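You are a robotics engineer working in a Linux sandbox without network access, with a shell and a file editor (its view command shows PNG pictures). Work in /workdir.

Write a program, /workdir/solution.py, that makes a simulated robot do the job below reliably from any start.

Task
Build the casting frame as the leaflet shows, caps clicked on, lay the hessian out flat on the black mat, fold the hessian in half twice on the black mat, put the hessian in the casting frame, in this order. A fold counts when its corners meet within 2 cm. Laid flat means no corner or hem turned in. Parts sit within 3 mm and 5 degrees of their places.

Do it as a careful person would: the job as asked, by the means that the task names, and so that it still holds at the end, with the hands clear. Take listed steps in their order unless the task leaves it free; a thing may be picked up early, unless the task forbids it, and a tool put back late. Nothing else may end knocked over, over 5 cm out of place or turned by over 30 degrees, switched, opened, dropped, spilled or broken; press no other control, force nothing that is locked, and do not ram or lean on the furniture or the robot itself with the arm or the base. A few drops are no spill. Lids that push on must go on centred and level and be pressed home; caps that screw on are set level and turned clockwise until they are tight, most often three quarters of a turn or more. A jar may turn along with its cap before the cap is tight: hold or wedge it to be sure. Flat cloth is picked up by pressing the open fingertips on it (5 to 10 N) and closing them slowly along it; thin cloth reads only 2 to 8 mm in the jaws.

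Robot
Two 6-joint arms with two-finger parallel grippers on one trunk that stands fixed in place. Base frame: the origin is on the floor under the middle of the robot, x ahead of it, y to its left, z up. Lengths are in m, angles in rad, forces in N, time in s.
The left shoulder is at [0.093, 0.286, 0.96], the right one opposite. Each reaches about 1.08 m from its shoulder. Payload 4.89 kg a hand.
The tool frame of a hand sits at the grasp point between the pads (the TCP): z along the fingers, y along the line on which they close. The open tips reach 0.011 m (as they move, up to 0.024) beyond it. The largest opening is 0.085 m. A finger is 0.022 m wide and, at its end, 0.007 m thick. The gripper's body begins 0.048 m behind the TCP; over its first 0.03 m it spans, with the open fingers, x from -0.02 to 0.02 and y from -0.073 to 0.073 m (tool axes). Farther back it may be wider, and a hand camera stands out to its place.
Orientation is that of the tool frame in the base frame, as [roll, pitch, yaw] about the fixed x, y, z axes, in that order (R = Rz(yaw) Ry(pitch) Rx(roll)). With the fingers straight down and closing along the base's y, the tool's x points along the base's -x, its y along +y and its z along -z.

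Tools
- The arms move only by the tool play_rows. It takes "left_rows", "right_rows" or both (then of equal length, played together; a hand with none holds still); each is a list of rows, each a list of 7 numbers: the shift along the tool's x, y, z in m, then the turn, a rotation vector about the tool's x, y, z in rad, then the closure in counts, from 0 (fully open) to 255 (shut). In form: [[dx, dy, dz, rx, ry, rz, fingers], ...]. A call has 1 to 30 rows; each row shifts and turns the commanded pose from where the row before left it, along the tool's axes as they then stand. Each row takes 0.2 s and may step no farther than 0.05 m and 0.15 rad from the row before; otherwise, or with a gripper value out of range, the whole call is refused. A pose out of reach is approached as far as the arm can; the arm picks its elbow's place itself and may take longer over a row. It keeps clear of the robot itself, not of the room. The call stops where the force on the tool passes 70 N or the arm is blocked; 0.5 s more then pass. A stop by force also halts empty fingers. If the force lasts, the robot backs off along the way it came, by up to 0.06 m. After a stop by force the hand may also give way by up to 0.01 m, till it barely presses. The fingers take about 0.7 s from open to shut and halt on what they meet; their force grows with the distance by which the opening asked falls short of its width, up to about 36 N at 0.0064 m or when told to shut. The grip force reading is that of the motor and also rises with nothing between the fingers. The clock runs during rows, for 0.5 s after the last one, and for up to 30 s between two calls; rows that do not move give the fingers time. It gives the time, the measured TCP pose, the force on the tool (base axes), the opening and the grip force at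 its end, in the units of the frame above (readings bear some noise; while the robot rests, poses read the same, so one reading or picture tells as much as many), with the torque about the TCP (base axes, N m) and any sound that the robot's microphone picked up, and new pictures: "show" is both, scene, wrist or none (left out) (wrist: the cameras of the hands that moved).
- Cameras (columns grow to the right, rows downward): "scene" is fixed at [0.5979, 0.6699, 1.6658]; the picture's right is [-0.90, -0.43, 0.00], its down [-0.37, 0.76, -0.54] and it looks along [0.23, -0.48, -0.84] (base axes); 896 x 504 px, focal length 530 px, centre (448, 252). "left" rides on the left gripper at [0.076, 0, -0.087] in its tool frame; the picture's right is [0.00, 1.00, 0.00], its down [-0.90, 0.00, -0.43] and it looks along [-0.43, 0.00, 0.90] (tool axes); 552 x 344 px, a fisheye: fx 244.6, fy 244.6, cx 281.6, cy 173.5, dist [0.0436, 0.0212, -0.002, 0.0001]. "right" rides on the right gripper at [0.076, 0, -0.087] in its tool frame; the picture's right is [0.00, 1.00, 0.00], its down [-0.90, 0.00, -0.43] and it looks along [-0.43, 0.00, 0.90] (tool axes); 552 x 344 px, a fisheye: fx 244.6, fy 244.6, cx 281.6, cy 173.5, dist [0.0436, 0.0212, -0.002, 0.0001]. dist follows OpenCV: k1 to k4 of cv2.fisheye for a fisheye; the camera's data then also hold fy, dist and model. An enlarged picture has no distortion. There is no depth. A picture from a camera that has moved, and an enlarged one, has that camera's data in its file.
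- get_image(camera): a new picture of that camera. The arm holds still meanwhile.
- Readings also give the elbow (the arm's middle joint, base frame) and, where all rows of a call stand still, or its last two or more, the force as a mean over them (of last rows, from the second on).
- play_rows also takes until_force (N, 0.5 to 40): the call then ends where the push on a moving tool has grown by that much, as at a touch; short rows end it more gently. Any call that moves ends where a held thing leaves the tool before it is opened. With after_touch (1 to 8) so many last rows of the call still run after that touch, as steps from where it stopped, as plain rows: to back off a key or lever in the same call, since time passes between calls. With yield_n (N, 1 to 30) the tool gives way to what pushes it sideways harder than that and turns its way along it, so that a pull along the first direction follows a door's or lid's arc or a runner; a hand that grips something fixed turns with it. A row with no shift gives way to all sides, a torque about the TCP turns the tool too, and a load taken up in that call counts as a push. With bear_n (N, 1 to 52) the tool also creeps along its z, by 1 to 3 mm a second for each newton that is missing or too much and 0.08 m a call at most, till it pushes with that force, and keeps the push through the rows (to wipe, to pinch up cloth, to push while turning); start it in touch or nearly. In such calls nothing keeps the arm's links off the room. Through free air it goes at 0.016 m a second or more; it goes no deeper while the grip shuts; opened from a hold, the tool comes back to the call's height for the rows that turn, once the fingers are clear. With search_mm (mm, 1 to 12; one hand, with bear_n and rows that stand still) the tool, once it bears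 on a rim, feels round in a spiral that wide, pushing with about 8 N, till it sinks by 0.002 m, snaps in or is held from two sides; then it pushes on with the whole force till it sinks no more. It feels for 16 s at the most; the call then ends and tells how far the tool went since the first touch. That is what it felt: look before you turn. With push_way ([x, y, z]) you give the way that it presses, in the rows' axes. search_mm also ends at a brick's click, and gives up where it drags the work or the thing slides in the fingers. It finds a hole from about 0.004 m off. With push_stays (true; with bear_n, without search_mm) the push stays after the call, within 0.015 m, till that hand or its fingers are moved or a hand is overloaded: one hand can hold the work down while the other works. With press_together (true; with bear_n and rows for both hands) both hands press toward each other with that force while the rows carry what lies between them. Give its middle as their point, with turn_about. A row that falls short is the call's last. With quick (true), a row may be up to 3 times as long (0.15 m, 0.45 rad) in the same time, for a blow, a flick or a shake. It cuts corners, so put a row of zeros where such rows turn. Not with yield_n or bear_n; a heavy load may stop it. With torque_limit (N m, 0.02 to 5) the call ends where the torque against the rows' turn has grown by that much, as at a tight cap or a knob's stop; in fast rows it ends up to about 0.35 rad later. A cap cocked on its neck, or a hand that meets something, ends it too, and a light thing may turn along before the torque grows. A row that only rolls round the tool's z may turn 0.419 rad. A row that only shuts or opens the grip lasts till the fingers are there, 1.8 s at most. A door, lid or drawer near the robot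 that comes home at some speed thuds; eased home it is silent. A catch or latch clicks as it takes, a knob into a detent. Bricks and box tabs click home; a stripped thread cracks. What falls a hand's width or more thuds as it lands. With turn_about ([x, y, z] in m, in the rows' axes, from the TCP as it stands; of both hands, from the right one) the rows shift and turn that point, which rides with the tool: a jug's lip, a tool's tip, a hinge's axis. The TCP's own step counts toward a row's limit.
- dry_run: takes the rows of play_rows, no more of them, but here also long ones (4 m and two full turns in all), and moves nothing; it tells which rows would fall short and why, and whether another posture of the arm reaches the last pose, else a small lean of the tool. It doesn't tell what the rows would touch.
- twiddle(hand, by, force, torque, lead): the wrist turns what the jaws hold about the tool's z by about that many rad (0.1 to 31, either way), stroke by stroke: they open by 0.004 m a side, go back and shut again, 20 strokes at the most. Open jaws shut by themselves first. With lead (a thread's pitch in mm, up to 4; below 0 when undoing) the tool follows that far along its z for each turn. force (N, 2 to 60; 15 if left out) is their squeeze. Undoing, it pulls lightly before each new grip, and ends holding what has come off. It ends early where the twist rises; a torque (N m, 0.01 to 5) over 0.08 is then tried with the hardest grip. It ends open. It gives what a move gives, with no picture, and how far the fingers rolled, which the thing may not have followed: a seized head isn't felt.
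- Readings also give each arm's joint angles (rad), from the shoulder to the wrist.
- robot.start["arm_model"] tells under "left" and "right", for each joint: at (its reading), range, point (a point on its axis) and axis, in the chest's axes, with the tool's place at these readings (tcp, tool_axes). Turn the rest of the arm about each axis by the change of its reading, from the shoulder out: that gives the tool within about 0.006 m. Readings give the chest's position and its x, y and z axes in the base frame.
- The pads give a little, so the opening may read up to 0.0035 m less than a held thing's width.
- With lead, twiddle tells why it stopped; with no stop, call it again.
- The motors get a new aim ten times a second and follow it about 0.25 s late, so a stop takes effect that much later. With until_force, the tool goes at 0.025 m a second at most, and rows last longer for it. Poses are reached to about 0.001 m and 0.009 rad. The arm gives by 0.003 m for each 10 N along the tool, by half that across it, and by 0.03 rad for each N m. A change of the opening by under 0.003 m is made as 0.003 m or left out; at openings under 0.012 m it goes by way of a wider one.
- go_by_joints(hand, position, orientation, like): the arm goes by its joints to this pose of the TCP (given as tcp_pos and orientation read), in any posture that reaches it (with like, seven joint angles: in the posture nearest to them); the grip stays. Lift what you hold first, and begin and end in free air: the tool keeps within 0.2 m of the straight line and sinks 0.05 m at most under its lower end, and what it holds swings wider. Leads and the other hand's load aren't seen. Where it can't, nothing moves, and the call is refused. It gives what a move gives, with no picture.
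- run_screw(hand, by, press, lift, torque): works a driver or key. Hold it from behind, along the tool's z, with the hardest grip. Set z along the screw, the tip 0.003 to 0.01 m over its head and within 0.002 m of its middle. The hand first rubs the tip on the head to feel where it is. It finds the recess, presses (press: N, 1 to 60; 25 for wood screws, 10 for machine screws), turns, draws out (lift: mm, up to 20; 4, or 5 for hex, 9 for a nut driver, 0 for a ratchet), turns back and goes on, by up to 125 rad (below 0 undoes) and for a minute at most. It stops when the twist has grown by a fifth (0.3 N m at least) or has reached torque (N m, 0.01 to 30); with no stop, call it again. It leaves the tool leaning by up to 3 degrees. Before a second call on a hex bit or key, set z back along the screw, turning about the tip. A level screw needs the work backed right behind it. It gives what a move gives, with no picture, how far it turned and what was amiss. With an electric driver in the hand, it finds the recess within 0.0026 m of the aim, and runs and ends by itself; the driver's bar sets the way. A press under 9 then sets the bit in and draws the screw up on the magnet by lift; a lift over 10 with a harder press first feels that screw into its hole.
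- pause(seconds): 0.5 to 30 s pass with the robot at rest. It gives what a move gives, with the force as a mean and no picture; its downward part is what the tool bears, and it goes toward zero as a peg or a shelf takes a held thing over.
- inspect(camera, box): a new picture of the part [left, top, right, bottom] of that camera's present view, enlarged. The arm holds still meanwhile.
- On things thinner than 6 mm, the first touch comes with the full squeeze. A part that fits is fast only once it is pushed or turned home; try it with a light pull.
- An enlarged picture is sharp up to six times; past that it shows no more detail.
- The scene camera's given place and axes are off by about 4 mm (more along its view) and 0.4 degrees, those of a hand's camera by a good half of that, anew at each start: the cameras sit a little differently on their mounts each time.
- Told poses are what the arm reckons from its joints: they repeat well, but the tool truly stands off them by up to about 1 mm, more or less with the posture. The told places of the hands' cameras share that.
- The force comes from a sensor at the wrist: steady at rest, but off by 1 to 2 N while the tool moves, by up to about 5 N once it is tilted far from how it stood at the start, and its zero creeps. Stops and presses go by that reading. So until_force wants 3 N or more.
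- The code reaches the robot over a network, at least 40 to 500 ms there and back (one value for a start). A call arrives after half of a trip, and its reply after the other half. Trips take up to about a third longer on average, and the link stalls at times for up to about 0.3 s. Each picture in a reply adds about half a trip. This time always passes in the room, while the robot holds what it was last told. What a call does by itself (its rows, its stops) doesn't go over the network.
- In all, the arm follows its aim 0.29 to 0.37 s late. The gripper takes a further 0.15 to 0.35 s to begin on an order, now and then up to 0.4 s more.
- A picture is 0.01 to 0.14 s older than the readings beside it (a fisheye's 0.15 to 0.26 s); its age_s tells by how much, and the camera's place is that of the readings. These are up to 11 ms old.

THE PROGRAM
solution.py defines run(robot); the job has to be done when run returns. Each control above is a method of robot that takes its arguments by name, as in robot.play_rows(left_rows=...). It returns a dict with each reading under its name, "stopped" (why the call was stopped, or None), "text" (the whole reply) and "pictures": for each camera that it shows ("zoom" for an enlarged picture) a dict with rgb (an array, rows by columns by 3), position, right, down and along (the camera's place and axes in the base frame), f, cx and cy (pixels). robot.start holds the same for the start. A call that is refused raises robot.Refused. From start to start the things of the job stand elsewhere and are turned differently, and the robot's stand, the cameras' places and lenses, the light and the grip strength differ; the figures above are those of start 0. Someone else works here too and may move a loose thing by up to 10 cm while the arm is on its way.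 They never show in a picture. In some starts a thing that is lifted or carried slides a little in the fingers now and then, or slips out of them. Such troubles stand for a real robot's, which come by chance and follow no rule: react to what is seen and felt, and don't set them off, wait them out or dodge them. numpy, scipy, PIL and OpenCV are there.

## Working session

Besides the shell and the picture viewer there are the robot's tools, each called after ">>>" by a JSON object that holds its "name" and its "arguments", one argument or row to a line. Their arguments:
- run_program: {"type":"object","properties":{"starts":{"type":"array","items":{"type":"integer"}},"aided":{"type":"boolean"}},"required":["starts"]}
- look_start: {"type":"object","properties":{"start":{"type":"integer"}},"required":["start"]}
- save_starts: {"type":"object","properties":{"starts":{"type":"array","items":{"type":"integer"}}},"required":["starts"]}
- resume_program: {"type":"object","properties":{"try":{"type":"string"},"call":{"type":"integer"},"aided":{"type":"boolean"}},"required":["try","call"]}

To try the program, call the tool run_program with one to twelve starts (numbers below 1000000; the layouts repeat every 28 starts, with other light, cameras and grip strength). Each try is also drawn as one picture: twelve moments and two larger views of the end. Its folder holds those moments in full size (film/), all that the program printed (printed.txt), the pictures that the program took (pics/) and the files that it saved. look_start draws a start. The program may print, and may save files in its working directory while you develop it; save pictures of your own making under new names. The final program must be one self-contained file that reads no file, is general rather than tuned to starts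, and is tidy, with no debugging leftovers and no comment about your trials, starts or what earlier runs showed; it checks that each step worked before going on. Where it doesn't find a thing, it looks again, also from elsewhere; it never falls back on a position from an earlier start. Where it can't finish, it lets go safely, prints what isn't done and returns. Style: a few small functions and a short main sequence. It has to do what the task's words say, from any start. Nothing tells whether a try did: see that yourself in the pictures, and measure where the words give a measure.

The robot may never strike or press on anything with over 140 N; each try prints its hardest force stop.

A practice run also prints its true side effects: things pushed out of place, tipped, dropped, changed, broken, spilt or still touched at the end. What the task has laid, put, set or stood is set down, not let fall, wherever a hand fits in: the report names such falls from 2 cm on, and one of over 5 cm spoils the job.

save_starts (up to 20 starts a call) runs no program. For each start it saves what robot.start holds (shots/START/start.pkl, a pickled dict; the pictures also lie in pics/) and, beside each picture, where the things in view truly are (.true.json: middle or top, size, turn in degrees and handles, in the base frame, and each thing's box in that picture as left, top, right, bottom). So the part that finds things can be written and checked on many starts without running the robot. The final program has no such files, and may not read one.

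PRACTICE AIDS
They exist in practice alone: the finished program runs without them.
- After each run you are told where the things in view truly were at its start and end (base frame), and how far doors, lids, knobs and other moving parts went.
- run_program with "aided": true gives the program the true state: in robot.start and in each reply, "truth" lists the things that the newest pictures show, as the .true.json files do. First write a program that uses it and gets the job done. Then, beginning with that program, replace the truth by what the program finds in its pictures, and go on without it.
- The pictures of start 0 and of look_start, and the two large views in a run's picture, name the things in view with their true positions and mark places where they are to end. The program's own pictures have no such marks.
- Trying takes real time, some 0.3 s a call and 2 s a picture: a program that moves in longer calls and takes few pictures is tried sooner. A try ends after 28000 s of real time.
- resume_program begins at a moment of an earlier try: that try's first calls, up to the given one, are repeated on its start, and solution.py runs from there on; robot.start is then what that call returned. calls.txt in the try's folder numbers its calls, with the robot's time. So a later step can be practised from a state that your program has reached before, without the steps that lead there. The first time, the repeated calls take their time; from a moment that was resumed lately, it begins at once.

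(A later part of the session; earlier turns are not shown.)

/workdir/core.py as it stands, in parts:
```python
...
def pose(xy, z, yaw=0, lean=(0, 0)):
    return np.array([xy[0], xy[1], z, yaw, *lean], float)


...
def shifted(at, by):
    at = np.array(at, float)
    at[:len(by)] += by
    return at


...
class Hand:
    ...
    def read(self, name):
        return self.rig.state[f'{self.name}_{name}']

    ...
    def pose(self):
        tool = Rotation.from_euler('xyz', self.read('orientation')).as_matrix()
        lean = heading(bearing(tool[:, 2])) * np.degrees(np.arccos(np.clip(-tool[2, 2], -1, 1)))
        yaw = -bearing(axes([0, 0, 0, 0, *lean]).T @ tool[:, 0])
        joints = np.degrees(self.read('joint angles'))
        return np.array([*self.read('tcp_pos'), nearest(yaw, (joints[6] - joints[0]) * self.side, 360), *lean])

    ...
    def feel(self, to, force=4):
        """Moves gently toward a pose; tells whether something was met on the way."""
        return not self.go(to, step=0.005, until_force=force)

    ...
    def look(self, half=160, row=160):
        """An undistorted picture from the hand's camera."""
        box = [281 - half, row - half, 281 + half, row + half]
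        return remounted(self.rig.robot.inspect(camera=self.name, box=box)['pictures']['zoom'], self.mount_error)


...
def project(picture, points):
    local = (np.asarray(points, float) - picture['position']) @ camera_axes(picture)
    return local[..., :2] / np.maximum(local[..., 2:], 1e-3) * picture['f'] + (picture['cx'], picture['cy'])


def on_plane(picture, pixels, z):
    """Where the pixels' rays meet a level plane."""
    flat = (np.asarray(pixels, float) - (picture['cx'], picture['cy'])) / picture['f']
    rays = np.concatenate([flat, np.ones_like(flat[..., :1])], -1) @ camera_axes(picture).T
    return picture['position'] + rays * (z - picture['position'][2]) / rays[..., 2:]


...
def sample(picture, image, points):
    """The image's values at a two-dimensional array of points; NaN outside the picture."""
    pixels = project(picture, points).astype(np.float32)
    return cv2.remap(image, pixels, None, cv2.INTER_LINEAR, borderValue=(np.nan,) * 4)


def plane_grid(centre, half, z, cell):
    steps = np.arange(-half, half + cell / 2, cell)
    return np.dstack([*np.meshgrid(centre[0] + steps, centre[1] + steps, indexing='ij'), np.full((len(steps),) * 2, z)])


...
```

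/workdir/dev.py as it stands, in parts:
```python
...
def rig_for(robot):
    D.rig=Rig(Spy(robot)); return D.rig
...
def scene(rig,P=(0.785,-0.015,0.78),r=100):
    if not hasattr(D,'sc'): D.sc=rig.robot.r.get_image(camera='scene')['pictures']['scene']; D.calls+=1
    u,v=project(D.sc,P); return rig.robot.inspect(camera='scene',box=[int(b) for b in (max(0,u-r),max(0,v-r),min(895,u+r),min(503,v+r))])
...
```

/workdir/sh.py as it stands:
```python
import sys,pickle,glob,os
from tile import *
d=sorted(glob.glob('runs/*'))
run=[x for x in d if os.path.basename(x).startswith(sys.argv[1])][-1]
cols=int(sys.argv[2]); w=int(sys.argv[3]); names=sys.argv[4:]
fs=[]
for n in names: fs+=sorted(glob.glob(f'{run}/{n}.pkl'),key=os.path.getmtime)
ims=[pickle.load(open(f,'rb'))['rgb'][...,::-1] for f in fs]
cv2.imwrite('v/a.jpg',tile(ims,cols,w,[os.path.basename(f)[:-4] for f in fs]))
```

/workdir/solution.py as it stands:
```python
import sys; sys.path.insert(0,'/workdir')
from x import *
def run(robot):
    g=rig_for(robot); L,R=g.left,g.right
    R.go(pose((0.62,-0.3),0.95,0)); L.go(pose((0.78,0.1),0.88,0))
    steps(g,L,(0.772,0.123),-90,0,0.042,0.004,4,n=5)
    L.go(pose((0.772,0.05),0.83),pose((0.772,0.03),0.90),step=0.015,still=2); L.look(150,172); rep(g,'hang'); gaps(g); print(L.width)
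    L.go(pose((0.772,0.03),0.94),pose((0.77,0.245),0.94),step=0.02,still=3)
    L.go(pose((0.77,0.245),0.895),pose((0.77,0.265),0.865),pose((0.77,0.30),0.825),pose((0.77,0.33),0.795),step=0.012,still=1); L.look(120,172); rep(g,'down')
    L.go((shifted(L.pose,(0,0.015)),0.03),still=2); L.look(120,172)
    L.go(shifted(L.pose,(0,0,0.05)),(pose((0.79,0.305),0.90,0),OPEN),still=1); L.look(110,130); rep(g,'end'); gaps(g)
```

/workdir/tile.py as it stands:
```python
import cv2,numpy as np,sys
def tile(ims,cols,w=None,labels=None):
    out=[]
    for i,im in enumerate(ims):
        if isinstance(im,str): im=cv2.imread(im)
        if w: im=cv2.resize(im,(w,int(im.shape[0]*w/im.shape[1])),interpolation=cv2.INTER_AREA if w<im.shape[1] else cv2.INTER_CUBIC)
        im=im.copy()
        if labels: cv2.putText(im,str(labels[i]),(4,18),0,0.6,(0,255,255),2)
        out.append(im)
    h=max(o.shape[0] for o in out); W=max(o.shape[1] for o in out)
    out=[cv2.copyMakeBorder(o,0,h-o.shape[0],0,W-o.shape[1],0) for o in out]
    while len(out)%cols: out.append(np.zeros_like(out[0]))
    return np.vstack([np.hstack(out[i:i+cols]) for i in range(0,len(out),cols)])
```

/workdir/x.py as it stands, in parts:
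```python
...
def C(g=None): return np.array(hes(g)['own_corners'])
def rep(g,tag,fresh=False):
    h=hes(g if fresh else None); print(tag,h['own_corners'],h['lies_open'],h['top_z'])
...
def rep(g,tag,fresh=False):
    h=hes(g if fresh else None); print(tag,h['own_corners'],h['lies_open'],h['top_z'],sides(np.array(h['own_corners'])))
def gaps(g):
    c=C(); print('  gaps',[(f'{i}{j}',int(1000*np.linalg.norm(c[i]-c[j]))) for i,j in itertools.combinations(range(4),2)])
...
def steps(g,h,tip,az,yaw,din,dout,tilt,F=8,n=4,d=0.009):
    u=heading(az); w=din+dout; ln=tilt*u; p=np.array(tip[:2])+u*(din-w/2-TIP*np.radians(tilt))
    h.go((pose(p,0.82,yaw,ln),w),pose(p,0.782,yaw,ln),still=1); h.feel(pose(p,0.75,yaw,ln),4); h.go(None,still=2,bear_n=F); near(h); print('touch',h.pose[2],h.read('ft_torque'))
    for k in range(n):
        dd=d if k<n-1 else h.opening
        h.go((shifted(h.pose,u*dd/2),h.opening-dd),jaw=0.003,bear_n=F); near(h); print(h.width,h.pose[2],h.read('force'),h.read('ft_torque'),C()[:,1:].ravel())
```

View /workdir/start0/pics/000_scene.png

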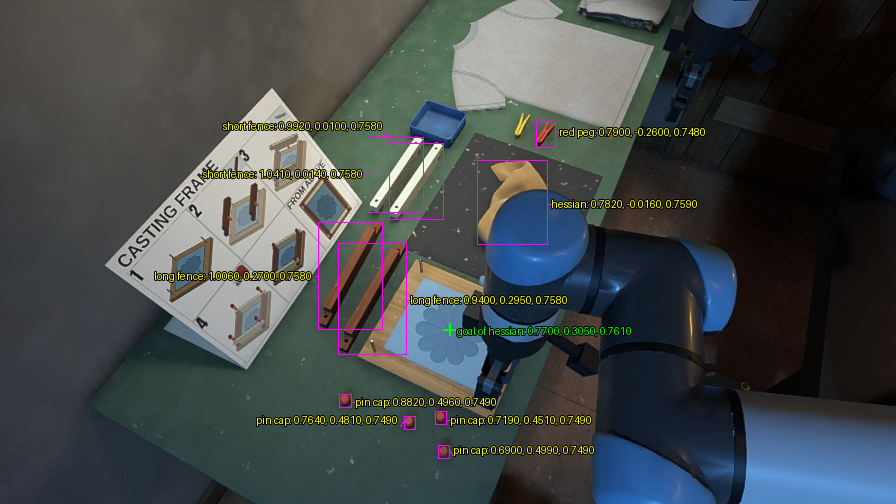

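```bash
cd /workdir && python3 -c "
import json
t=json.load(open('start0/pics/000_scene.true.json')) if __import__('os').path.exists('start0/pics/000_scene.true.json') else None
import glob
if t is None:
    f=sorted(glob.glob('shots/0/**/*scene*.true.json',recursive=True))[0]; t=json.load(open(f))
t=t if isinstance(t,list) else t.get('things',t)
for x in t:
    if x['name'] in('hessian','black mat') or 'frame' in x['name'] or 'base' in x['name']: print(x)
print([x['name'] for x in t])
"; cat runs/043_start10/printed.txt | cut -c1-260; ls runs/043_start10
```

```text
{'name': 'hessian', 'centre': [0.782, -0.016, 0.759], 'corners': [[0.804, 0.091, 0.768], [0.679, -0.031, 0.743], [0.784, -0.144, 0.762], [0.867, -0.114, 0.743]], 'top_z': 0.798, 'own_corners': [[0.764, 0.093, 0.743], [0.796, -0.004, 0.743], [0.867, -0.114, 0.743], [0.679, -0.031, 0.743]], 'lies_open': 0.35, 'box': [477, 160, 547, 244]}
{'name': 'black mat', 'top': [0.785, -0.015, 0.742], 'size': [0.37, 0.32], 'yaw': -90.0}
{'name': 'casting frame', 'top': [0.77, 0.305, 0.761], 'size': [0.166, 0.196], 'yaw': -90.0}
['long fence', 'short fence', 'long fence', 'short fence', 'pin cap', 'pin cap', 'pin cap', 'pin cap', 'hessian', 'black mat', 'casting frame', 'red peg']
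touch 0.7646 [0.13, 0.03, 0.05]
0.036 0.7658 [0.7, 2.7, 8.5] [0.02, 0.06, 0.02] [0.123 0.748 0.117 0.751 0.102 0.771 0.118 0.743]
0.0276 0.7666 [0.5, -1.1, 8.4] [-0.15, 0.07, -0.01] [0.124 0.749 0.118 0.753 0.097 0.779 0.117 0.744]
0.0188 0.7679 [0.6, 2.3, 8.4] [0.06, 0.1, -0.01] [0.123 0.756 0.117 0.759 0.101 0.777 0.113 0.75 ]
0.01 0.768 [0.3, 4.0, 8.5] [-0.09, 0.15, 0.03] [0.122 0.757 0.112 0.77  0.098 0.777 0.109 0.756]
0.0076 0.7683 [0.0, 3.4, 7.0] [0.04, 0.17, 0.05] [0.116 0.766 0.097 0.784 0.092 0.777 0.099 0.761]
hang [[0.823, 0.058, 0.874], [0.813, -0.004, 0.905], [0.814, -0.002, 0.895], [0.83, 0.094, 0.77]] 0.16 0.905 [0.07  0.01  0.158 0.11 ]
  gaps [('01', 70), ('02', 64), ('03', 110), ('12', 10), ('13', 167), ('23', 158)]
0.0064
down [[0.822, 0.356, 0.767], [0.821, 0.338, 0.812], [0.817, 0.327, 0.805], [0.835, 0.332, 0.776]] 0.24 0.812 [0.048 0.014 0.034 0.029]
end [[0.836, 0.367, 0.762], [0.839, 0.365, 0.767], [0.827, 0.35, 0.789], [0.842, 0.337, 0.762]] 0.27 0.789 [0.006 0.029 0.034 0.031]
  gaps [('01', 6), ('02', 33), ('03', 30), ('12', 29), ('13', 28), ('23', 33)]
calls.txt
film
film.png
log.txt
p001.pkl
p002.pkl
p003.pkl
p004.pkl
p005.pkl
p006.pkl
p007.pkl
p008.pkl
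p009.pkl
p010.pkl
pics
printed.txt
solution.py
```

```bash
cd /workdir && for d in runs/020_* runs/025_* runs/036_* runs/038_* runs/040_* runs/042_* runs/043_*; do echo $d $(stat -c '%y' $d/p001.pkl | cut -c12-19) $(stat -c '%y' $d/printed.txt | cut -c12-19) $(tail -1 $d/log.txt | cut -c1-20) $(tail -1 $d/calls.txt | cut -c1-50); done; nproc; ps aux | head -20
```

```text
runs/020_start0 04:59:31 19 29.7 s inspect
runs/020_start1 04:59:29 19 34.6 s inspect
runs/020_start10 04:59:29 19 31.9 s inspect
runs/020_start11 05:00:10 19 33.1 s inspect
runs/020_start2 05:00:12 19 36.3 s inspect
runs/020_start3 05:00:04 19 32.2 s inspect
runs/020_start4 05:00:10 19 38.9 s inspect
runs/020_start5 05:00:10 19 39.3 s inspect
runs/020_start6 04:59:30 19 30.7 s inspect
runs/020_start7 04:59:27 19 31.8 s inspect
runs/020_start8 05:00:12 19 42.0 s inspect
runs/020_start9 04:59:30 19 29.9 s inspect
runs/025_start9 05:27:30 05:27:26 [115 p23 228s] press 180 331.6 s inspect
runs/036_start10 06:05:23 06:05:28 8 9.2 s inspect
runs/038_start10 06:10:10 06:12:15 32 55.1 s inspect
runs/040_start10 06:19:26 06:20:07 71 122.6 s inspect
runs/042_start10 06:26:57 06:28:11 90 155.1 s inspect
runs/043_start10 06:29:14 06:30:46 96 158.5 s inspect
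2
USER       PID %CPU %MEM    VSZ   RSS TTY      STAT START   TIME COMMAND
root         1  0.3  0.3  64952 13024 ?        S<Ll 04:02   0:31 /process_api --firecracker-init --addr 0.0.0.0:2024 --max-ws-buffer-size 32768 --block-local-connections --log-vsock-port 5002 --control-vsock-port 5001 --listen-vsock-port 2024 --tcp-readiness-only --auth-required
root         2  0.0  0.0      0     0 ?        S    04:02   0:00 [kthreadd]
root         3  0.0  0.0      0     0 ?        S    04:02   0:00 [pool_workqueue_release]
root         4  0.0  0.0      0     0 ?        I<   04:02   0:00 [kworker/R-rcu_gp]
root         5  0.0  0.0      0     0 ?        I<   04:02   0:00 [kworker/R-sync_wq]
root         6  0.0  0.0      0     0 ?        I<   04:02   0:00 [kworker/R-kvfree_rcu_reclaim]
root         7  0.0  0.0      0     0 ?        I<   04:02   0:00 [kworker/R-slub_flushwq]
root         8  0.0  0.0      0     0 ?        I<   04:02   0:00 [kworker/R-netns]
root        10  0.0  0.0      0     0 ?        I<   04:02   0:00 [kworker/0:0H-kblockd]
root        13  0.0  0.0      0     0 ?        I<   04:02   0:00 [kworker/R-mm_percpu_wq]
root        14  0.0  0.0      0     0 ?        S    04:02   0:00 [ksoftirqd/0]
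root        15  0.0  0.0      0     0 ?        I    04:02   0:01 [rcu_preempt]
root        16  0.0  0.0      0     0 ?        S    04:02   0:00 [rcu_exp_par_gp_kthread_worker/0]
root        17  0.0  0.0      0     0 ?        S    04:02   0:00 [rcu_exp_gp_kthread_worker]
root        18  0.0  0.0      0     0 ?        S    04:02   0:00 [migration/0]
root        19  0.0  0.0      0     0 ?        I<   04:02   0:00 [kworker/R-vmap_drain]
root        20  0.0  0.0      0     0 ?        I<   04:02   0:00 [kworker/R-vmap_drain_helpers]
root        21  0.0  0.0      0     0 ?        S    04:02   0:00 [cpuhp/0]
root        22  0.0  0.0      0     0 ?        S    04:02   0:00 [cpuhp/1]stat: cannot statx 'runs/020_start0/p001.pkl': No such file or directory
tail: cannot open 'runs/020_start0/log.txt' for reading: No such file or directory
stat: cannot statx 'runs/020_start1/p001.pkl': No such file or directory
tail: cannot open 'runs/020_start1/log.txt' for reading: No such file or directory
stat: cannot statx 'runs/020_start10/p001.pkl': No such file or directory
tail: cannot open 'runs/020_start10/log.txt' for reading: No such file or directory
stat: cannot statx 'runs/020_start11/p001.pkl': No such file or directory
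tail: cannot open 'runs/020_start11/log.txt' for reading: No such file or directory
stat: cannot statx 'runs/020_start2/p001.pkl': No such file or directory
tail: cannot open 'runs/020_start2/log.txt' for reading: No such file or directory
stat: cannot statx 'runs/020_start3/p001.pkl': No such file or directory
tail: cannot open 'runs/020_start3/log.txt' for reading: No such file or directory
stat: cannot statx 'runs/020_start4/p001.pkl': No such file or directory
tail: cannot open 'runs/020_start4/log.txt' for reading: No such file or directory
stat: cannot statx 'runs/020_start5/p001.pkl': No such file or directory
tail: cannot open 'runs/020_start5/log.txt' for reading: No such file or directory
stat: cannot statx 'runs/020_start6/p001.pkl': No such file or directory
tail: cannot open 'runs/020_start6/log.txt' for reading: No such file or directory
stat: cannot statx 'runs/020_start7/p001.pkl': No such file or directory
tail: cannot open 'runs/020_start7/log.txt' for reading: No such file or directory
stat: cannot statx 'runs/020_start8/p001.pkl': No such file or directory
tail: cannot open 'runs/020_start8/log.txt' for reading: No such file or directory
stat: cannot statx 'runs/020_start9/p001.pkl': No such file or directory
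tail: cannot open 'runs/020_start9/log.txt' for reading: No such file or directory
```

```bash
cd /workdir && cat runs/040_start10/solution.py; cat runs/040_start10/printed.txt | cut -c1-250; cat runs/041_start10/solution.py;  cat runs/041_start10/printed.txt | cut -c1-250
```

```text
import sys; sys.path.insert(0,'/workdir')
from x import *
def run(robot):
    g=rig_for(robot); L,R=g.left,g.right
    din=0.038
    cpinch(R,(0.772,-0.136),90,0,din=din,dout=0.005,tilt=5); near(R); rep(g,'pinched')
    a={R:R.pose}; b={R:pose((R.pose[0],0.121-din+0.002),0.779,0)}; legs=arc(a,b,0.08)
    g.move(*legs,step=0.015,still=1); R.look(100,170); rep(g,'over'); print(R.pose)
    R.go((shifted(R.pose,(0,0.01)),0.02),still=2); R.look(100,170); rep(g,'open')
    R.go(shifted(R.pose,(0,0.018,0.002)),step=0.006,still=1); R.look(100,170); rep(g,'comb1')
    R.go(shifted(R.pose,(0,0.015,-0.003)),step=0.006,still=1); R.look(100,170); rep(g,'comb2')
    R.feel(shifted(R.pose,(0,0,-0.02)),5); print(R.pose)
    R.go(shifted(R.pose,(0,0,0.05)),(pose((0.80,0.05),0.88,0),OPEN),still=1); R.look(110,130); rep(g,'end'); gaps(g)
pinch right z 0.7655 w 0.0068 0.0032 True [ 0.773  -0.1015  0.7721]
pinched [[0.841, 0.123, 0.744], [0.827, -0.126, 0.743], [0.819, -0.126, 0.743], [0.832, 0.118, 0.743]] 0.48 0.77 [0.249 0.008 0.244 0.01 ]
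over [[0.841, 0.123, 0.747], [0.827, 0.088, 0.783], [0.813, 0.086, 0.781], [0.832, 0.118, 0.745]] 0.27 0.787 [0.052 0.014 0.052 0.01 ]
[ 0.7726  0.0853  0.7768 -0.0222 -0.4012 -0.3203]
open [[0.841, 0.123, 0.746], [0.837, 0.116, 0.758], [0.819, 0.102, 0.762], [0.832, 0.118, 0.743]] 0.27 0.77 [0.014 0.023 0.028 0.011]
comb1 [[0.841, 0.123, 0.746], [0.839, 0.117, 0.753], [0.824, 0.104, 0.754], [0.832, 0.118, 0.743]] 0.27 0.763 [0.009 0.02  0.02  0.011]
comb2 [[0.841, 0.123, 0.743], [0.84, 0.117, 0.749], [0.824, 0.105, 0.756], [0.833, 0.118, 0.743]] 0.27 0.764 [0.009 0.021 0.02  0.009]
[ 0.7724  0.1286  0.7693 -0.0332 -0.2867 -0.3203]
end [[0.841, 0.123, 0.745], [0.841, 0.118, 0.749], [0.828, 0.105, 0.758], [0.832, 0.118, 0.743]] 0.27 0.763 [0.006 0.02  0.02  0.01 ]
  gaps [('01', 6), ('02', 25), ('03', 10), ('12', 20), ('13', 10), ('23', 20)]
import sys; sys.path.insert(0,'/workdir')
from x import *
def run(robot):
    g=rig_for(robot); L,R=g.left,g.right
    c=C(g); print(diag(c)); u=unit(c[3,:2]-c[1,:2])
    sp={L:(c[3,:2]-0.03*u,-135),R:(c[1,:2]+0.03*u,45)}
    g.move({h:pose(h.pose,0.85,y) for h,(p,y) in sp.items()},{h:(pose(p,0.82,y),0.03) for h,(p,y) in sp.items()},{h:pose(p,0.772,y) for h,(p,y) in sp.items()},still=1)
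    g.move({h:None for h in sp},still=4,bear_n=6)
    for k in range(2):
        g.move({h:shifted(h.pose,0.006*h.side*u) for h in sp},step=0.003,bear_n=6); near(L); print(diag(C()),L.read('force'),R.read('force'))
    g.move({h:shifted(h.pose,(0,0,0.04)) for h in sp}); c=C(g); rep(g,'square'); print(diag(c))
    g.move({h:pose(h.pose,0.85,-90) for h in sp})
    fold1(g,c,0.004)
[0.3762 0.3664]
[0.3762 0.3701] [3.4, -3.1, 5.0] [-3.6, 2.9, 6.2]
[0.367  0.3807] [4.1, -3.7, 5.0] [-3.5, 3.3, 4.7]
square [[0.893, 0.126, 0.743], [0.906, -0.127, 0.743], [0.634, -0.13, 0.744], [0.625, 0.105, 0.753]] 0.97 0.782 [0.253 0.272 0.235 0.269]
[0.3642 0.3645]
pinch [(0.0024, array([0.7636, 0.0908, 0.7668])), (0.0028, array([ 0.7721, -0.1031,  0.7671]))] True
moved [-0.01  -0.015  0.02   0.019]
fold1 [[0.836, 0.128, 0.744], [0.849, -0.129, 0.744], [0.842, -0.125, 0.743], [0.827, 0.13, 0.744]] 0.5 0.758 [0.257 0.008 0.255 0.009]
  e1 [ 9. -2.  0.] [ 7. -4.  1.]
```

```bash
cd /workdir && cat > ortho.py <<'E'
import sys,pickle,glob,cv2,numpy as np
sys.path.insert(0,'/workdir')
from core import *
def ortho(p,c=(0.78,0.0),half=0.2,z=0.744,cell=0.0005):
    g=plane_grid(c,half,z,cell)[::-1,::-1].copy()
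    im=np.nan_to_num(sample(p,p['rgb'].astype(np.float32),g))[...,::-1].astype(np.uint8).copy()
    px=lambda q:(int(round((c[1]+half-q[1])/cell)),int(round((c[0]+half-q[0])/cell)))
    for k in np.arange(-1,2,0.05):
        u,v=px((k,k)); cv2.line(im,(u,0),(u,8),(255,255,255)); cv2.line(im,(0,v),(8,v),(255,255,255))
        cv2.putText(im,'%.2f'%k,(u-14,20),0,0.38,(255,255,255)); cv2.putText(im,'%.2f'%k,(10,v+4),0,0.38,(255,255,255))
    for t in p.get('truth') or []:
        if t['name']=='hessian':
            for i,q in enumerate(t['own_corners']):
                u=on_plane(p,project(p,q),z); cv2.circle(im,px(u),2,(0,0,255),-1); cv2.putText(im,str(i),(px(u)[0]+4,px(u)[1]-4),0,0.4,(0,255,255))
    return im
if __name__=='__main__':
    c=eval(sys.argv[1]); half=float(sys.argv[2]); ims=[]
    for a in sys.argv[3:]:
        r,n=a.split(':')
        for d in sorted(glob.glob(f'runs/{r}*')):
            fs=sorted(glob.glob(d+'/p*.pkl')); f=fs[int(n)-1 if int(n)>0 else int(n)]
            im=ortho(pickle.load(open(f,'rb')),c,half,cell=half/250); cv2.putText(im,d[5:]+f[-9:-4],(150,495),0,0.5,(0,255,0)); ims.append(im)
    while len(ims)>3 and len(ims)%3: ims.append(ims[0]*0)
    cv2.imwrite('v/a.jpg',np.vstack([np.hstack(ims[i:i+3]) for i in range(0,len(ims),3)]))
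E
python3 ortho.py '(0.78,0.0)' 0.16 039:-1 040:-1
```

```text
(no output)
```

View /workdir/v/a.jpg

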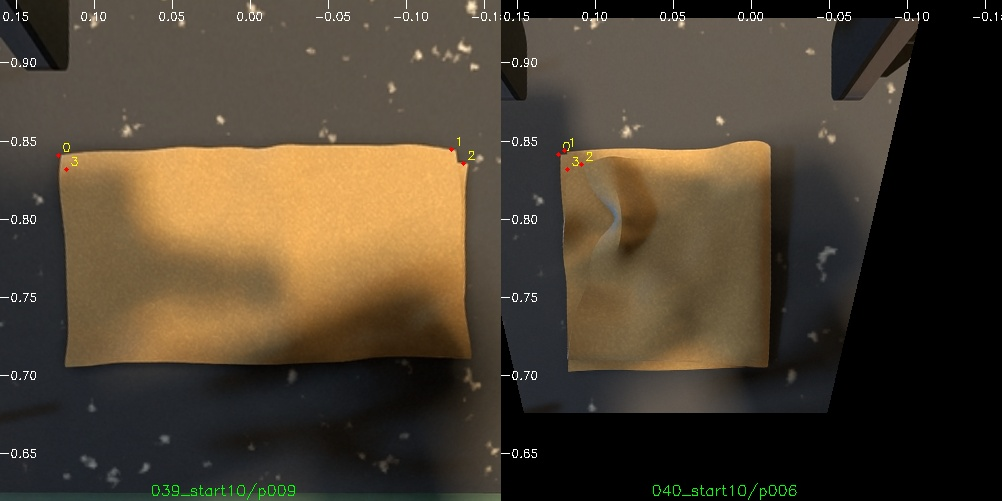

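```bash
cd /workdir && cat > solution.py <<'E'
import sys; sys.path.insert(0,'/workdir')
from x import *
def run(robot):
    g=rig_for(robot); L,R=g.left,g.right
    R.go(pose((0.62,-0.3),0.95,0)); L.go(pose((0.70,0.1),0.88,-90))
    steps(g,L,(0.706,0.04),0,-90,0.040,0.005,4,n=5)
    L.go(pose((0.76,0.04),0.83,-90),pose((0.81,0.04),0.90,-90),step=0.015,still=2); L.look(150,172); rep(g,'hang'); gaps(g); print(L.width)
    L.go(pose((0.81,0.04),0.96,-90),pose((0.83,0.29),0.96,-90),step=0.02,still=3); scene(g,(0.8,0.29,0.85),90)
    L.go(pose((0.83,0.29),0.895,-90),pose((0.81,0.29),0.865,-90),pose((0.775,0.29),0.825,-90),pose((0.745,0.29),0.795,-90),step=0.012,still=1); L.look(120,172); rep(g,'down')
    L.go((shifted(L.pose,(-0.015,0)),0.03),still=2); L.look(120,172)
    L.go(shifted(L.pose,(0,0,0.05)),(pose((0.79,0.305),0.90,0),OPEN),still=1); L.look(110,130); rep(g,'end'); gaps(g)
E
```

```text
(no output)
```

>>> {"name": "resume_program", "arguments": {
  "try": "040_start10",
  "call": 71,
  "aided": true
}}

```text
start 10: the program ran to its end; ended at 162 s after 27 calls; force stops 0; side effects: none; picture: runs/044_start10/film.png
truly, at the start (base frame, m): long fence middle [0.953, 0.342, 0.758], turned -88.0 degrees; short fence middle [0.98, 0.02, 0.758], turned -90.0 degrees; long fence middle [1.017, 0.282, 0.758], turned -96.0 degrees; short fence middle [1.03, 0.02, 0.758], turned -90.0 degrees; pin cap middle [0.634, 0.468, 0.749], turned 38.0 degrees; pin cap middle [0.753, 0.497, 0.749], turned 8.0 degrees; pin cap middle [0.811, 0.475, 0.749], turned 1.0 degrees; pin cap middle [0.893, 0.449, 0.749], turned -10.0 degrees; hessian middle [0.782, -0.016, 0.759], its own corners [[0.764, 0.093, 0.743], [0.796, -0.004, 0.743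], [0.867, -0.114, 0.743], [0.679, -0.031, 0.743]], 35% lying open; black mat top [0.785, -0.015, 0.742], turned -90.0 degrees; casting frame top [0.77, 0.305, 0.761], turned -90.0 degrees; red peg middle [0.79, -0.26, 0.748], turned -95.0 degrees; yellow peg middle [0.85, -0.26, 0.748], turned -86.0 degrees
truly, at the end (base frame, m): long fence middle [0.953, 0.342, 0.758], turned -88.0 degrees; short fence middle [0.98, 0.02, 0.758], turned -90.0 degrees; long fence middle [1.017, 0.282, 0.758], turned -96.0 degrees; short fence middle [1.03, 0.02, 0.758], turned -90.0 degrees; pin cap middle [0.634, 0.468, 0.749], turned 38.0 degrees; pin cap middle [0.753, 0.497, 0.749], turned 8.0 degrees; pin cap middle [0.811, 0.475, 0.749], turned 1.0 degrees; pin cap middle [0.893, 0.449, 0.749], turned -10.0 degrees; hessian middle [0.778, 0.296, 0.772], its own corners [[0.817, 0.36, 0.762], [0.84, 0.355, 0.766], [0.841, 0.357, 0.783], [0.822, 0.326, 0.762]], 24% lying open; black mat top [0.785, -0.015, 0.742], turned -90.0 degrees; casting frame top [0.77, 0.305, 0.761], turned -90.0 degrees; red peg middle [0.79, -0.26, 0.748], turned -95.0 degrees; yellow peg middle [0.85, -0.26, 0.748], turned -86.0 degrees; grey t-shirt middle [0.894, -0.53, 0.742], its own corners (two of the hem, then the upper outer ends) [[0.634, -0.712, 0.742], [0.634, -0.348, 0.743], [1.021, -0.255, 0.743], [1.021, -0.805, 0.743]], the middle of its top edge [1.118, -0.53, 0.742], 100% lying open; casting frame leaflet middle [1.165, 0.12, 0.873], turned -87.0 degrees
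touch 0.7648 [0.01, 0.21, 0.03]
0.0356 0.7658 [-3.8, 0.0, 8.5] [0.04, 0.08, 0.01] [0.123 0.745 0.118 0.749 0.105 0.757 0.118 0.743]
0.0248 0.7668 [-0.4, -0.2, 7.8] [0.04, -0.09, 0.01] [0.124 0.745 0.118 0.749 0.105 0.756 0.118 0.743]
0.0164 0.7678 [-5.3, 0.3, 10.2] [0.01, 0.07, 0.07] [0.124 0.745 0.118 0.749 0.106 0.756 0.118 0.743]
0.0084 0.7678 [-2.2, -1.7, 7.1] [0.04, 0.03, 0.04] [0.124 0.751 0.118 0.754 0.106 0.753 0.119 0.747]
0.004 0.768 [-3.8, -1.2, 7.5] [0.11, 0.04, 0.06] [0.125 0.749 0.118 0.751 0.105 0.751 0.119 0.745]
hang [[0.809, 0.109, 0.762], [0.83, 0.101, 0.765], [0.846, 0.11, 0.787], [0.804, 0.078, 0.745]] 0.1 0.901 [0.023 0.029 0.067 0.036]
  gaps [('01', 22), ('02', 44), ('03', 35), ('12', 28), ('13', 40), ('23', 67)]
0.004
down [[0.817, 0.359, 0.762], [0.843, 0.353, 0.763], [0.842, 0.361, 0.778], [0.822, 0.326, 0.762]] 0.21 0.807 [0.027 0.017 0.043 0.033]
end [[0.817, 0.36, 0.762], [0.84, 0.355, 0.766], [0.841, 0.357, 0.783], [0.822, 0.326, 0.762]] 0.24 0.801 [0.024 0.017 0.042 0.034]
  gaps [('01', 23), ('02', 32), ('03', 34), ('12', 17), ('13', 34), ('23', 41)]
```

```bash
cd /workdir && python3 sh.py 044 4 380 'p0*'
```

```text
(no output)
```

View /workdir/v/a.jpg

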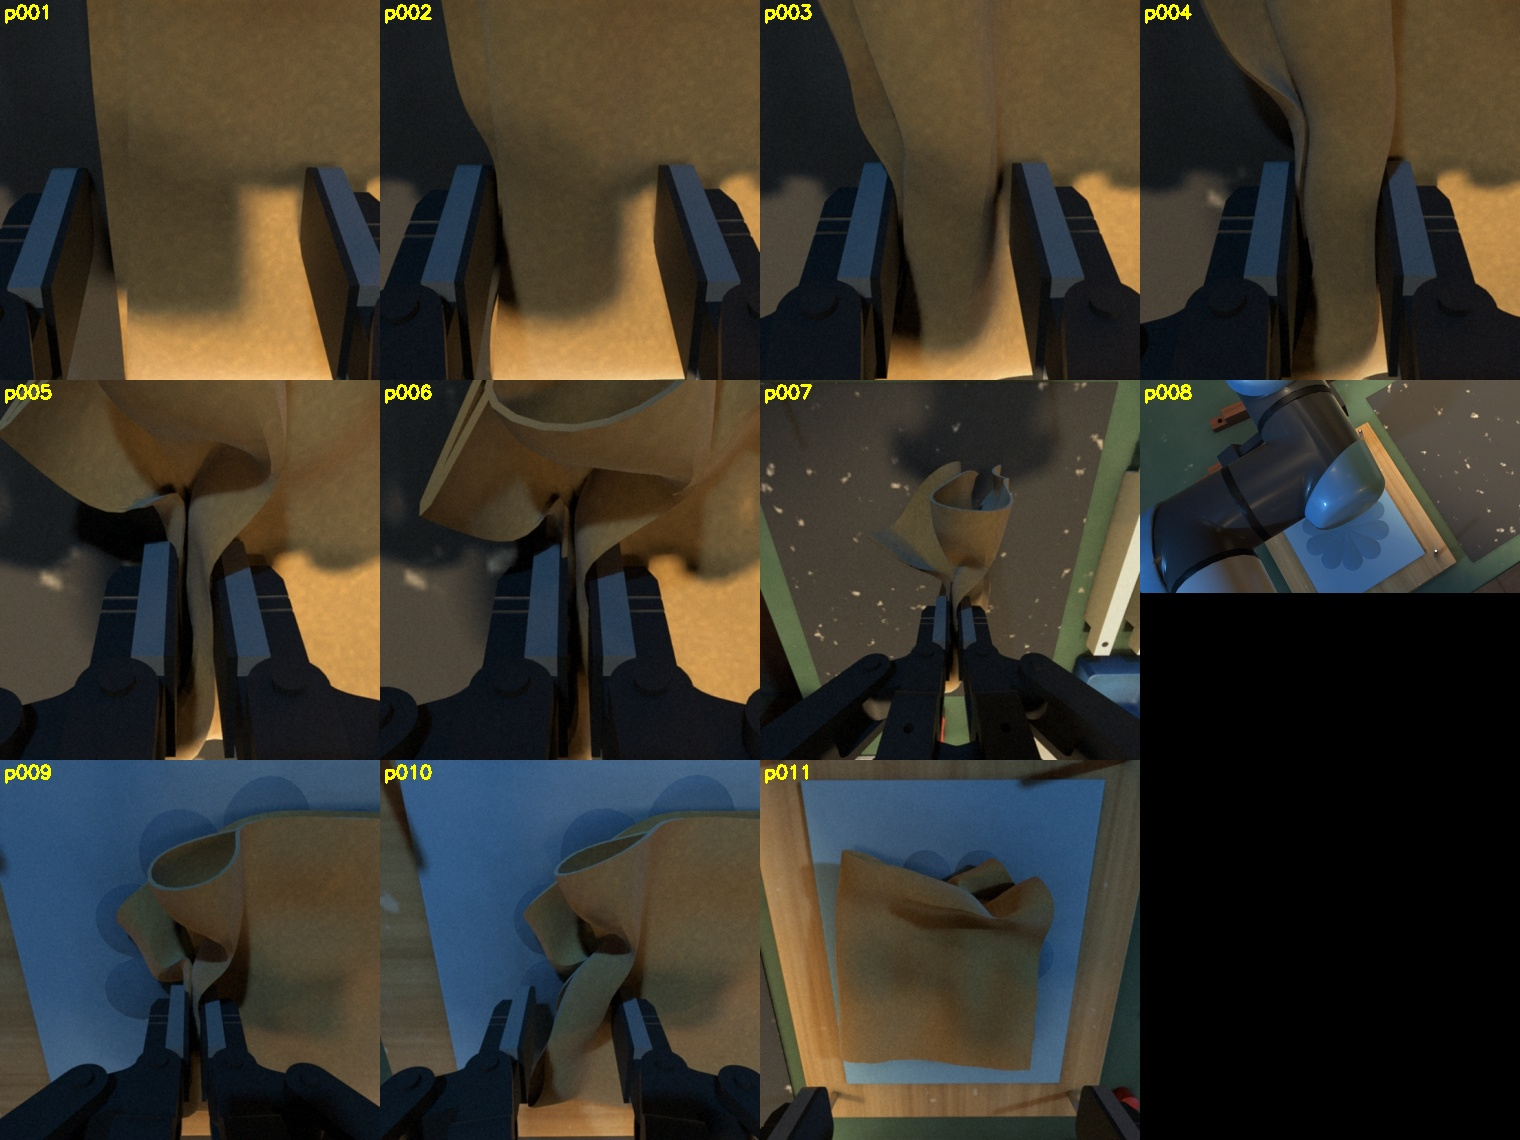

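```bash
cd /workdir && cat > solution.py <<'E'
import sys; sys.path.insert(0,'/workdir')
from x import *
def run(robot):
    g=rig_for(robot); L,R=g.left,g.right
    R.go(pose((0.62,-0.3),0.95,0)); L.go((pose((0.78,0.05),0.85,0),0.05))
    L.go(pose((0.78,0.04),0.785,0),still=1); L.feel(pose((0.78,0.04),0.75,0),3); print(L.pose); rep(g,'touch',True)
    for k in range(2):
        L.go(shifted(L.pose,(-0.02,0)),step=0.008,bear_n=3); L.look(120,190); rep(g,'drag'); print(L.pose[:3],L.read('force'))
    L.go(shifted(L.pose,(0,0,0.05))); L.look(130,170); rep(g,'up'); gaps(g)
    # push from behind
    x=max(C()[:,0])+0.03
    L.go((pose((x,0.05),0.82,0),0.06),pose((x,0.05),0.775,0),still=1); L.feel(pose((x,0.05),0.75,0),3); print(L.pose)
    for k in range(3):
        L.go(shifted(L.pose,(-0.04,0)),step=0.008,bear_n=2); L.look(120,190); rep(g,'push'); print(L.pose[:3],L.read('force'))
    L.go(shifted(L.pose,(0.01,0,0.01)),pose((0.66,0.05),0.90,0),still=1); L.look(130,170); rep(g,'up'); gaps(g)
    for ln in (45,70):
        print(L.go((pose((0.50,0.05),0.88,-90,(ln,0)),0.06),still=1),L.pose,L.read('joint angles'),L.read('elbow'))
    print(L.go(pose((0.52,0.05),0.76,-90,(70,0)),still=1),L.pose,L.read('joint angles'),L.read('elbow')); L.look(130,170)
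E
```

```text
(no output)
```

>>> {"name": "resume_program", "arguments": {
  "try": "040_start10",
  "call": 71,
  "aided": true
}}

```text
start 10: the program ran to its end; ended at 158 s after 25 calls; force stops 0; side effects: none; picture: runs/045_start10/film.png
truly, at the start (base frame, m): long fence middle [0.953, 0.342, 0.758], turned -88.0 degrees; short fence middle [0.98, 0.02, 0.758], turned -90.0 degrees; long fence middle [1.017, 0.282, 0.758], turned -96.0 degrees; short fence middle [1.03, 0.02, 0.758], turned -90.0 degrees; pin cap middle [0.634, 0.468, 0.749], turned 38.0 degrees; pin cap middle [0.753, 0.497, 0.749], turned 8.0 degrees; pin cap middle [0.811, 0.475, 0.749], turned 1.0 degrees; pin cap middle [0.893, 0.449, 0.749], turned -10.0 degrees; hessian middle [0.782, -0.016, 0.759], its own corners [[0.764, 0.093, 0.743], [0.796, -0.004, 0.743], [0.867, -0.114, 0.743], [0.679, -0.031, 0.743]], 35% lying open; black mat top [0.785, -0.015, 0.742], turned -90.0 degrees; casting frame top [0.77, 0.305, 0.761], turned -90.0 degrees; red peg middle [0.79, -0.26, 0.748], turned -95.0 degrees; yellow peg middle [0.85, -0.26, 0.748], turned -86.0 degrees
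truly, at the end (base frame, m): long fence middle [0.953, 0.342, 0.758], turned -88.0 degrees; short fence middle [0.98, 0.02, 0.758], turned -90.0 degrees; long fence middle [1.017, 0.282, 0.758], turned -96.0 degrees; short fence middle [1.03, 0.02, 0.758], turned -90.0 degrees; pin cap middle [0.634, 0.468, 0.749], turned 38.0 degrees; pin cap middle [0.753, 0.497, 0.749], turned 8.0 degrees; pin cap middle [0.811, 0.475, 0.749], turned 1.0 degrees; pin cap middle [0.893, 0.449, 0.749], turned -10.0 degrees; hessian middle [0.691, 0.071, 0.747], its own corners [[0.776, 0.106, 0.744], [0.772, 0.108, 0.748], [0.742, 0.119, 0.748], [0.776, 0.099, 0.743]], 26% lying open; black mat top [0.785, -0.015, 0.742], turned -90.0 degrees; casting frame top [0.77, 0.305, 0.761], turned -90.0 degrees; red peg middle [0.79, -0.26, 0.748], turned -95.0 degrees; yellow peg middle [0.85, -0.26, 0.748], turned -86.0 degrees; grey t-shirt middle [0.894, -0.53, 0.742], its own corners (two of the hem, then the upper outer ends) [[0.634, -0.712, 0.742], [0.634, -0.348, 0.743], [1.021, -0.255, 0.743], [1.021, -0.805, 0.743]], the middle of its top edge [1.118, -0.53, 0.742], 100% lying open
[ 0.7812  0.0404  0.7668 -0.034  -0.     -0.0233]
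touch [[0.841, 0.123, 0.745], [0.841, 0.118, 0.749], [0.829, 0.104, 0.759], [0.833, 0.118, 0.743]] 0.27 0.763 [0.006 0.021 0.022 0.01 ]
drag [[0.839, 0.121, 0.748], [0.838, 0.115, 0.752], [0.814, 0.102, 0.766], [0.833, 0.116, 0.745]] 0.25 0.775 [0.007 0.031 0.032 0.008]
[0.7607 0.04   0.7666] [2.2, -0.3, 1.9]
drag [[0.836, 0.12, 0.75], [0.832, 0.115, 0.753], [0.794, 0.103, 0.766], [0.833, 0.115, 0.746]] 0.24 0.788 [0.007 0.042 0.045 0.007]
[0.7406 0.0407 0.766 ] [3.3, -0.4, 3.1]
up [[0.836, 0.121, 0.746], [0.832, 0.117, 0.75], [0.796, 0.116, 0.759], [0.834, 0.115, 0.743]] 0.26 0.769 [0.007 0.037 0.041 0.007]
  gaps [('01', 6), ('02', 42), ('03', 6), ('12', 37), ('13', 7), ('23', 41)]
[ 0.8662  0.0499  0.76   -0.0913 -0.1144  0.0914]
push [[0.818, 0.12, 0.748], [0.819, 0.114, 0.76], [0.79, 0.118, 0.757], [0.818, 0.114, 0.743]] 0.24 0.768 [0.013 0.029 0.032 0.008]
[0.8265 0.05   0.76  ] [3.3, 0.0, 2.7]
push [[0.789, 0.115, 0.751], [0.787, 0.112, 0.758], [0.766, 0.12, 0.763], [0.783, 0.11, 0.744]] 0.23 0.772 [0.008 0.023 0.027 0.01 ]
[0.7857 0.0499 0.7601] [1.1, -0.2, 0.5]
push [[0.753, 0.111, 0.752], [0.75, 0.11, 0.757], [0.729, 0.122, 0.764], [0.745, 0.109, 0.743]] 0.23 0.772 [0.006 0.025 0.029 0.012]
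[0.7458 0.05   0.7598] [2.7, -0.1, 2.5]
up [[0.776, 0.106, 0.744], [0.772, 0.108, 0.748], [0.742, 0.119, 0.748], [0.776, 0.099, 0.743]] 0.26 0.768 [0.006 0.032 0.04  0.007]
  gaps [('01', 6), ('02', 36), ('03', 7), ('12', 31), ('13', 11), ('23', 39)]
True [  0.5      0.0505   0.8806 -90.17    45.0105  -0.2609] [0.644, 0.456, 0.0, 2.234, 3.367, 2.007, -1.086] [0.2061, 0.3018, 1.342]
True [  0.5001   0.0501   0.88   -89.897   70.2208   0.2755] [0.731, 0.789, 0.0, 2.197, 4.105, 2.255, -1.274] [0.28, 0.2131, 1.2591]
True [  0.5195   0.0502   0.76   -90.2576  69.9917  -0.2402] [0.698, 1.122, 0.0, 2.047, 4.295, 2.217, -1.295] [0.349, 0.1689, 1.1442]
```

```bash
cd /workdir && python3 sh.py 045 4 380 'p0*'; cat runs/045*/log.txt
```

```text
(no output)
```

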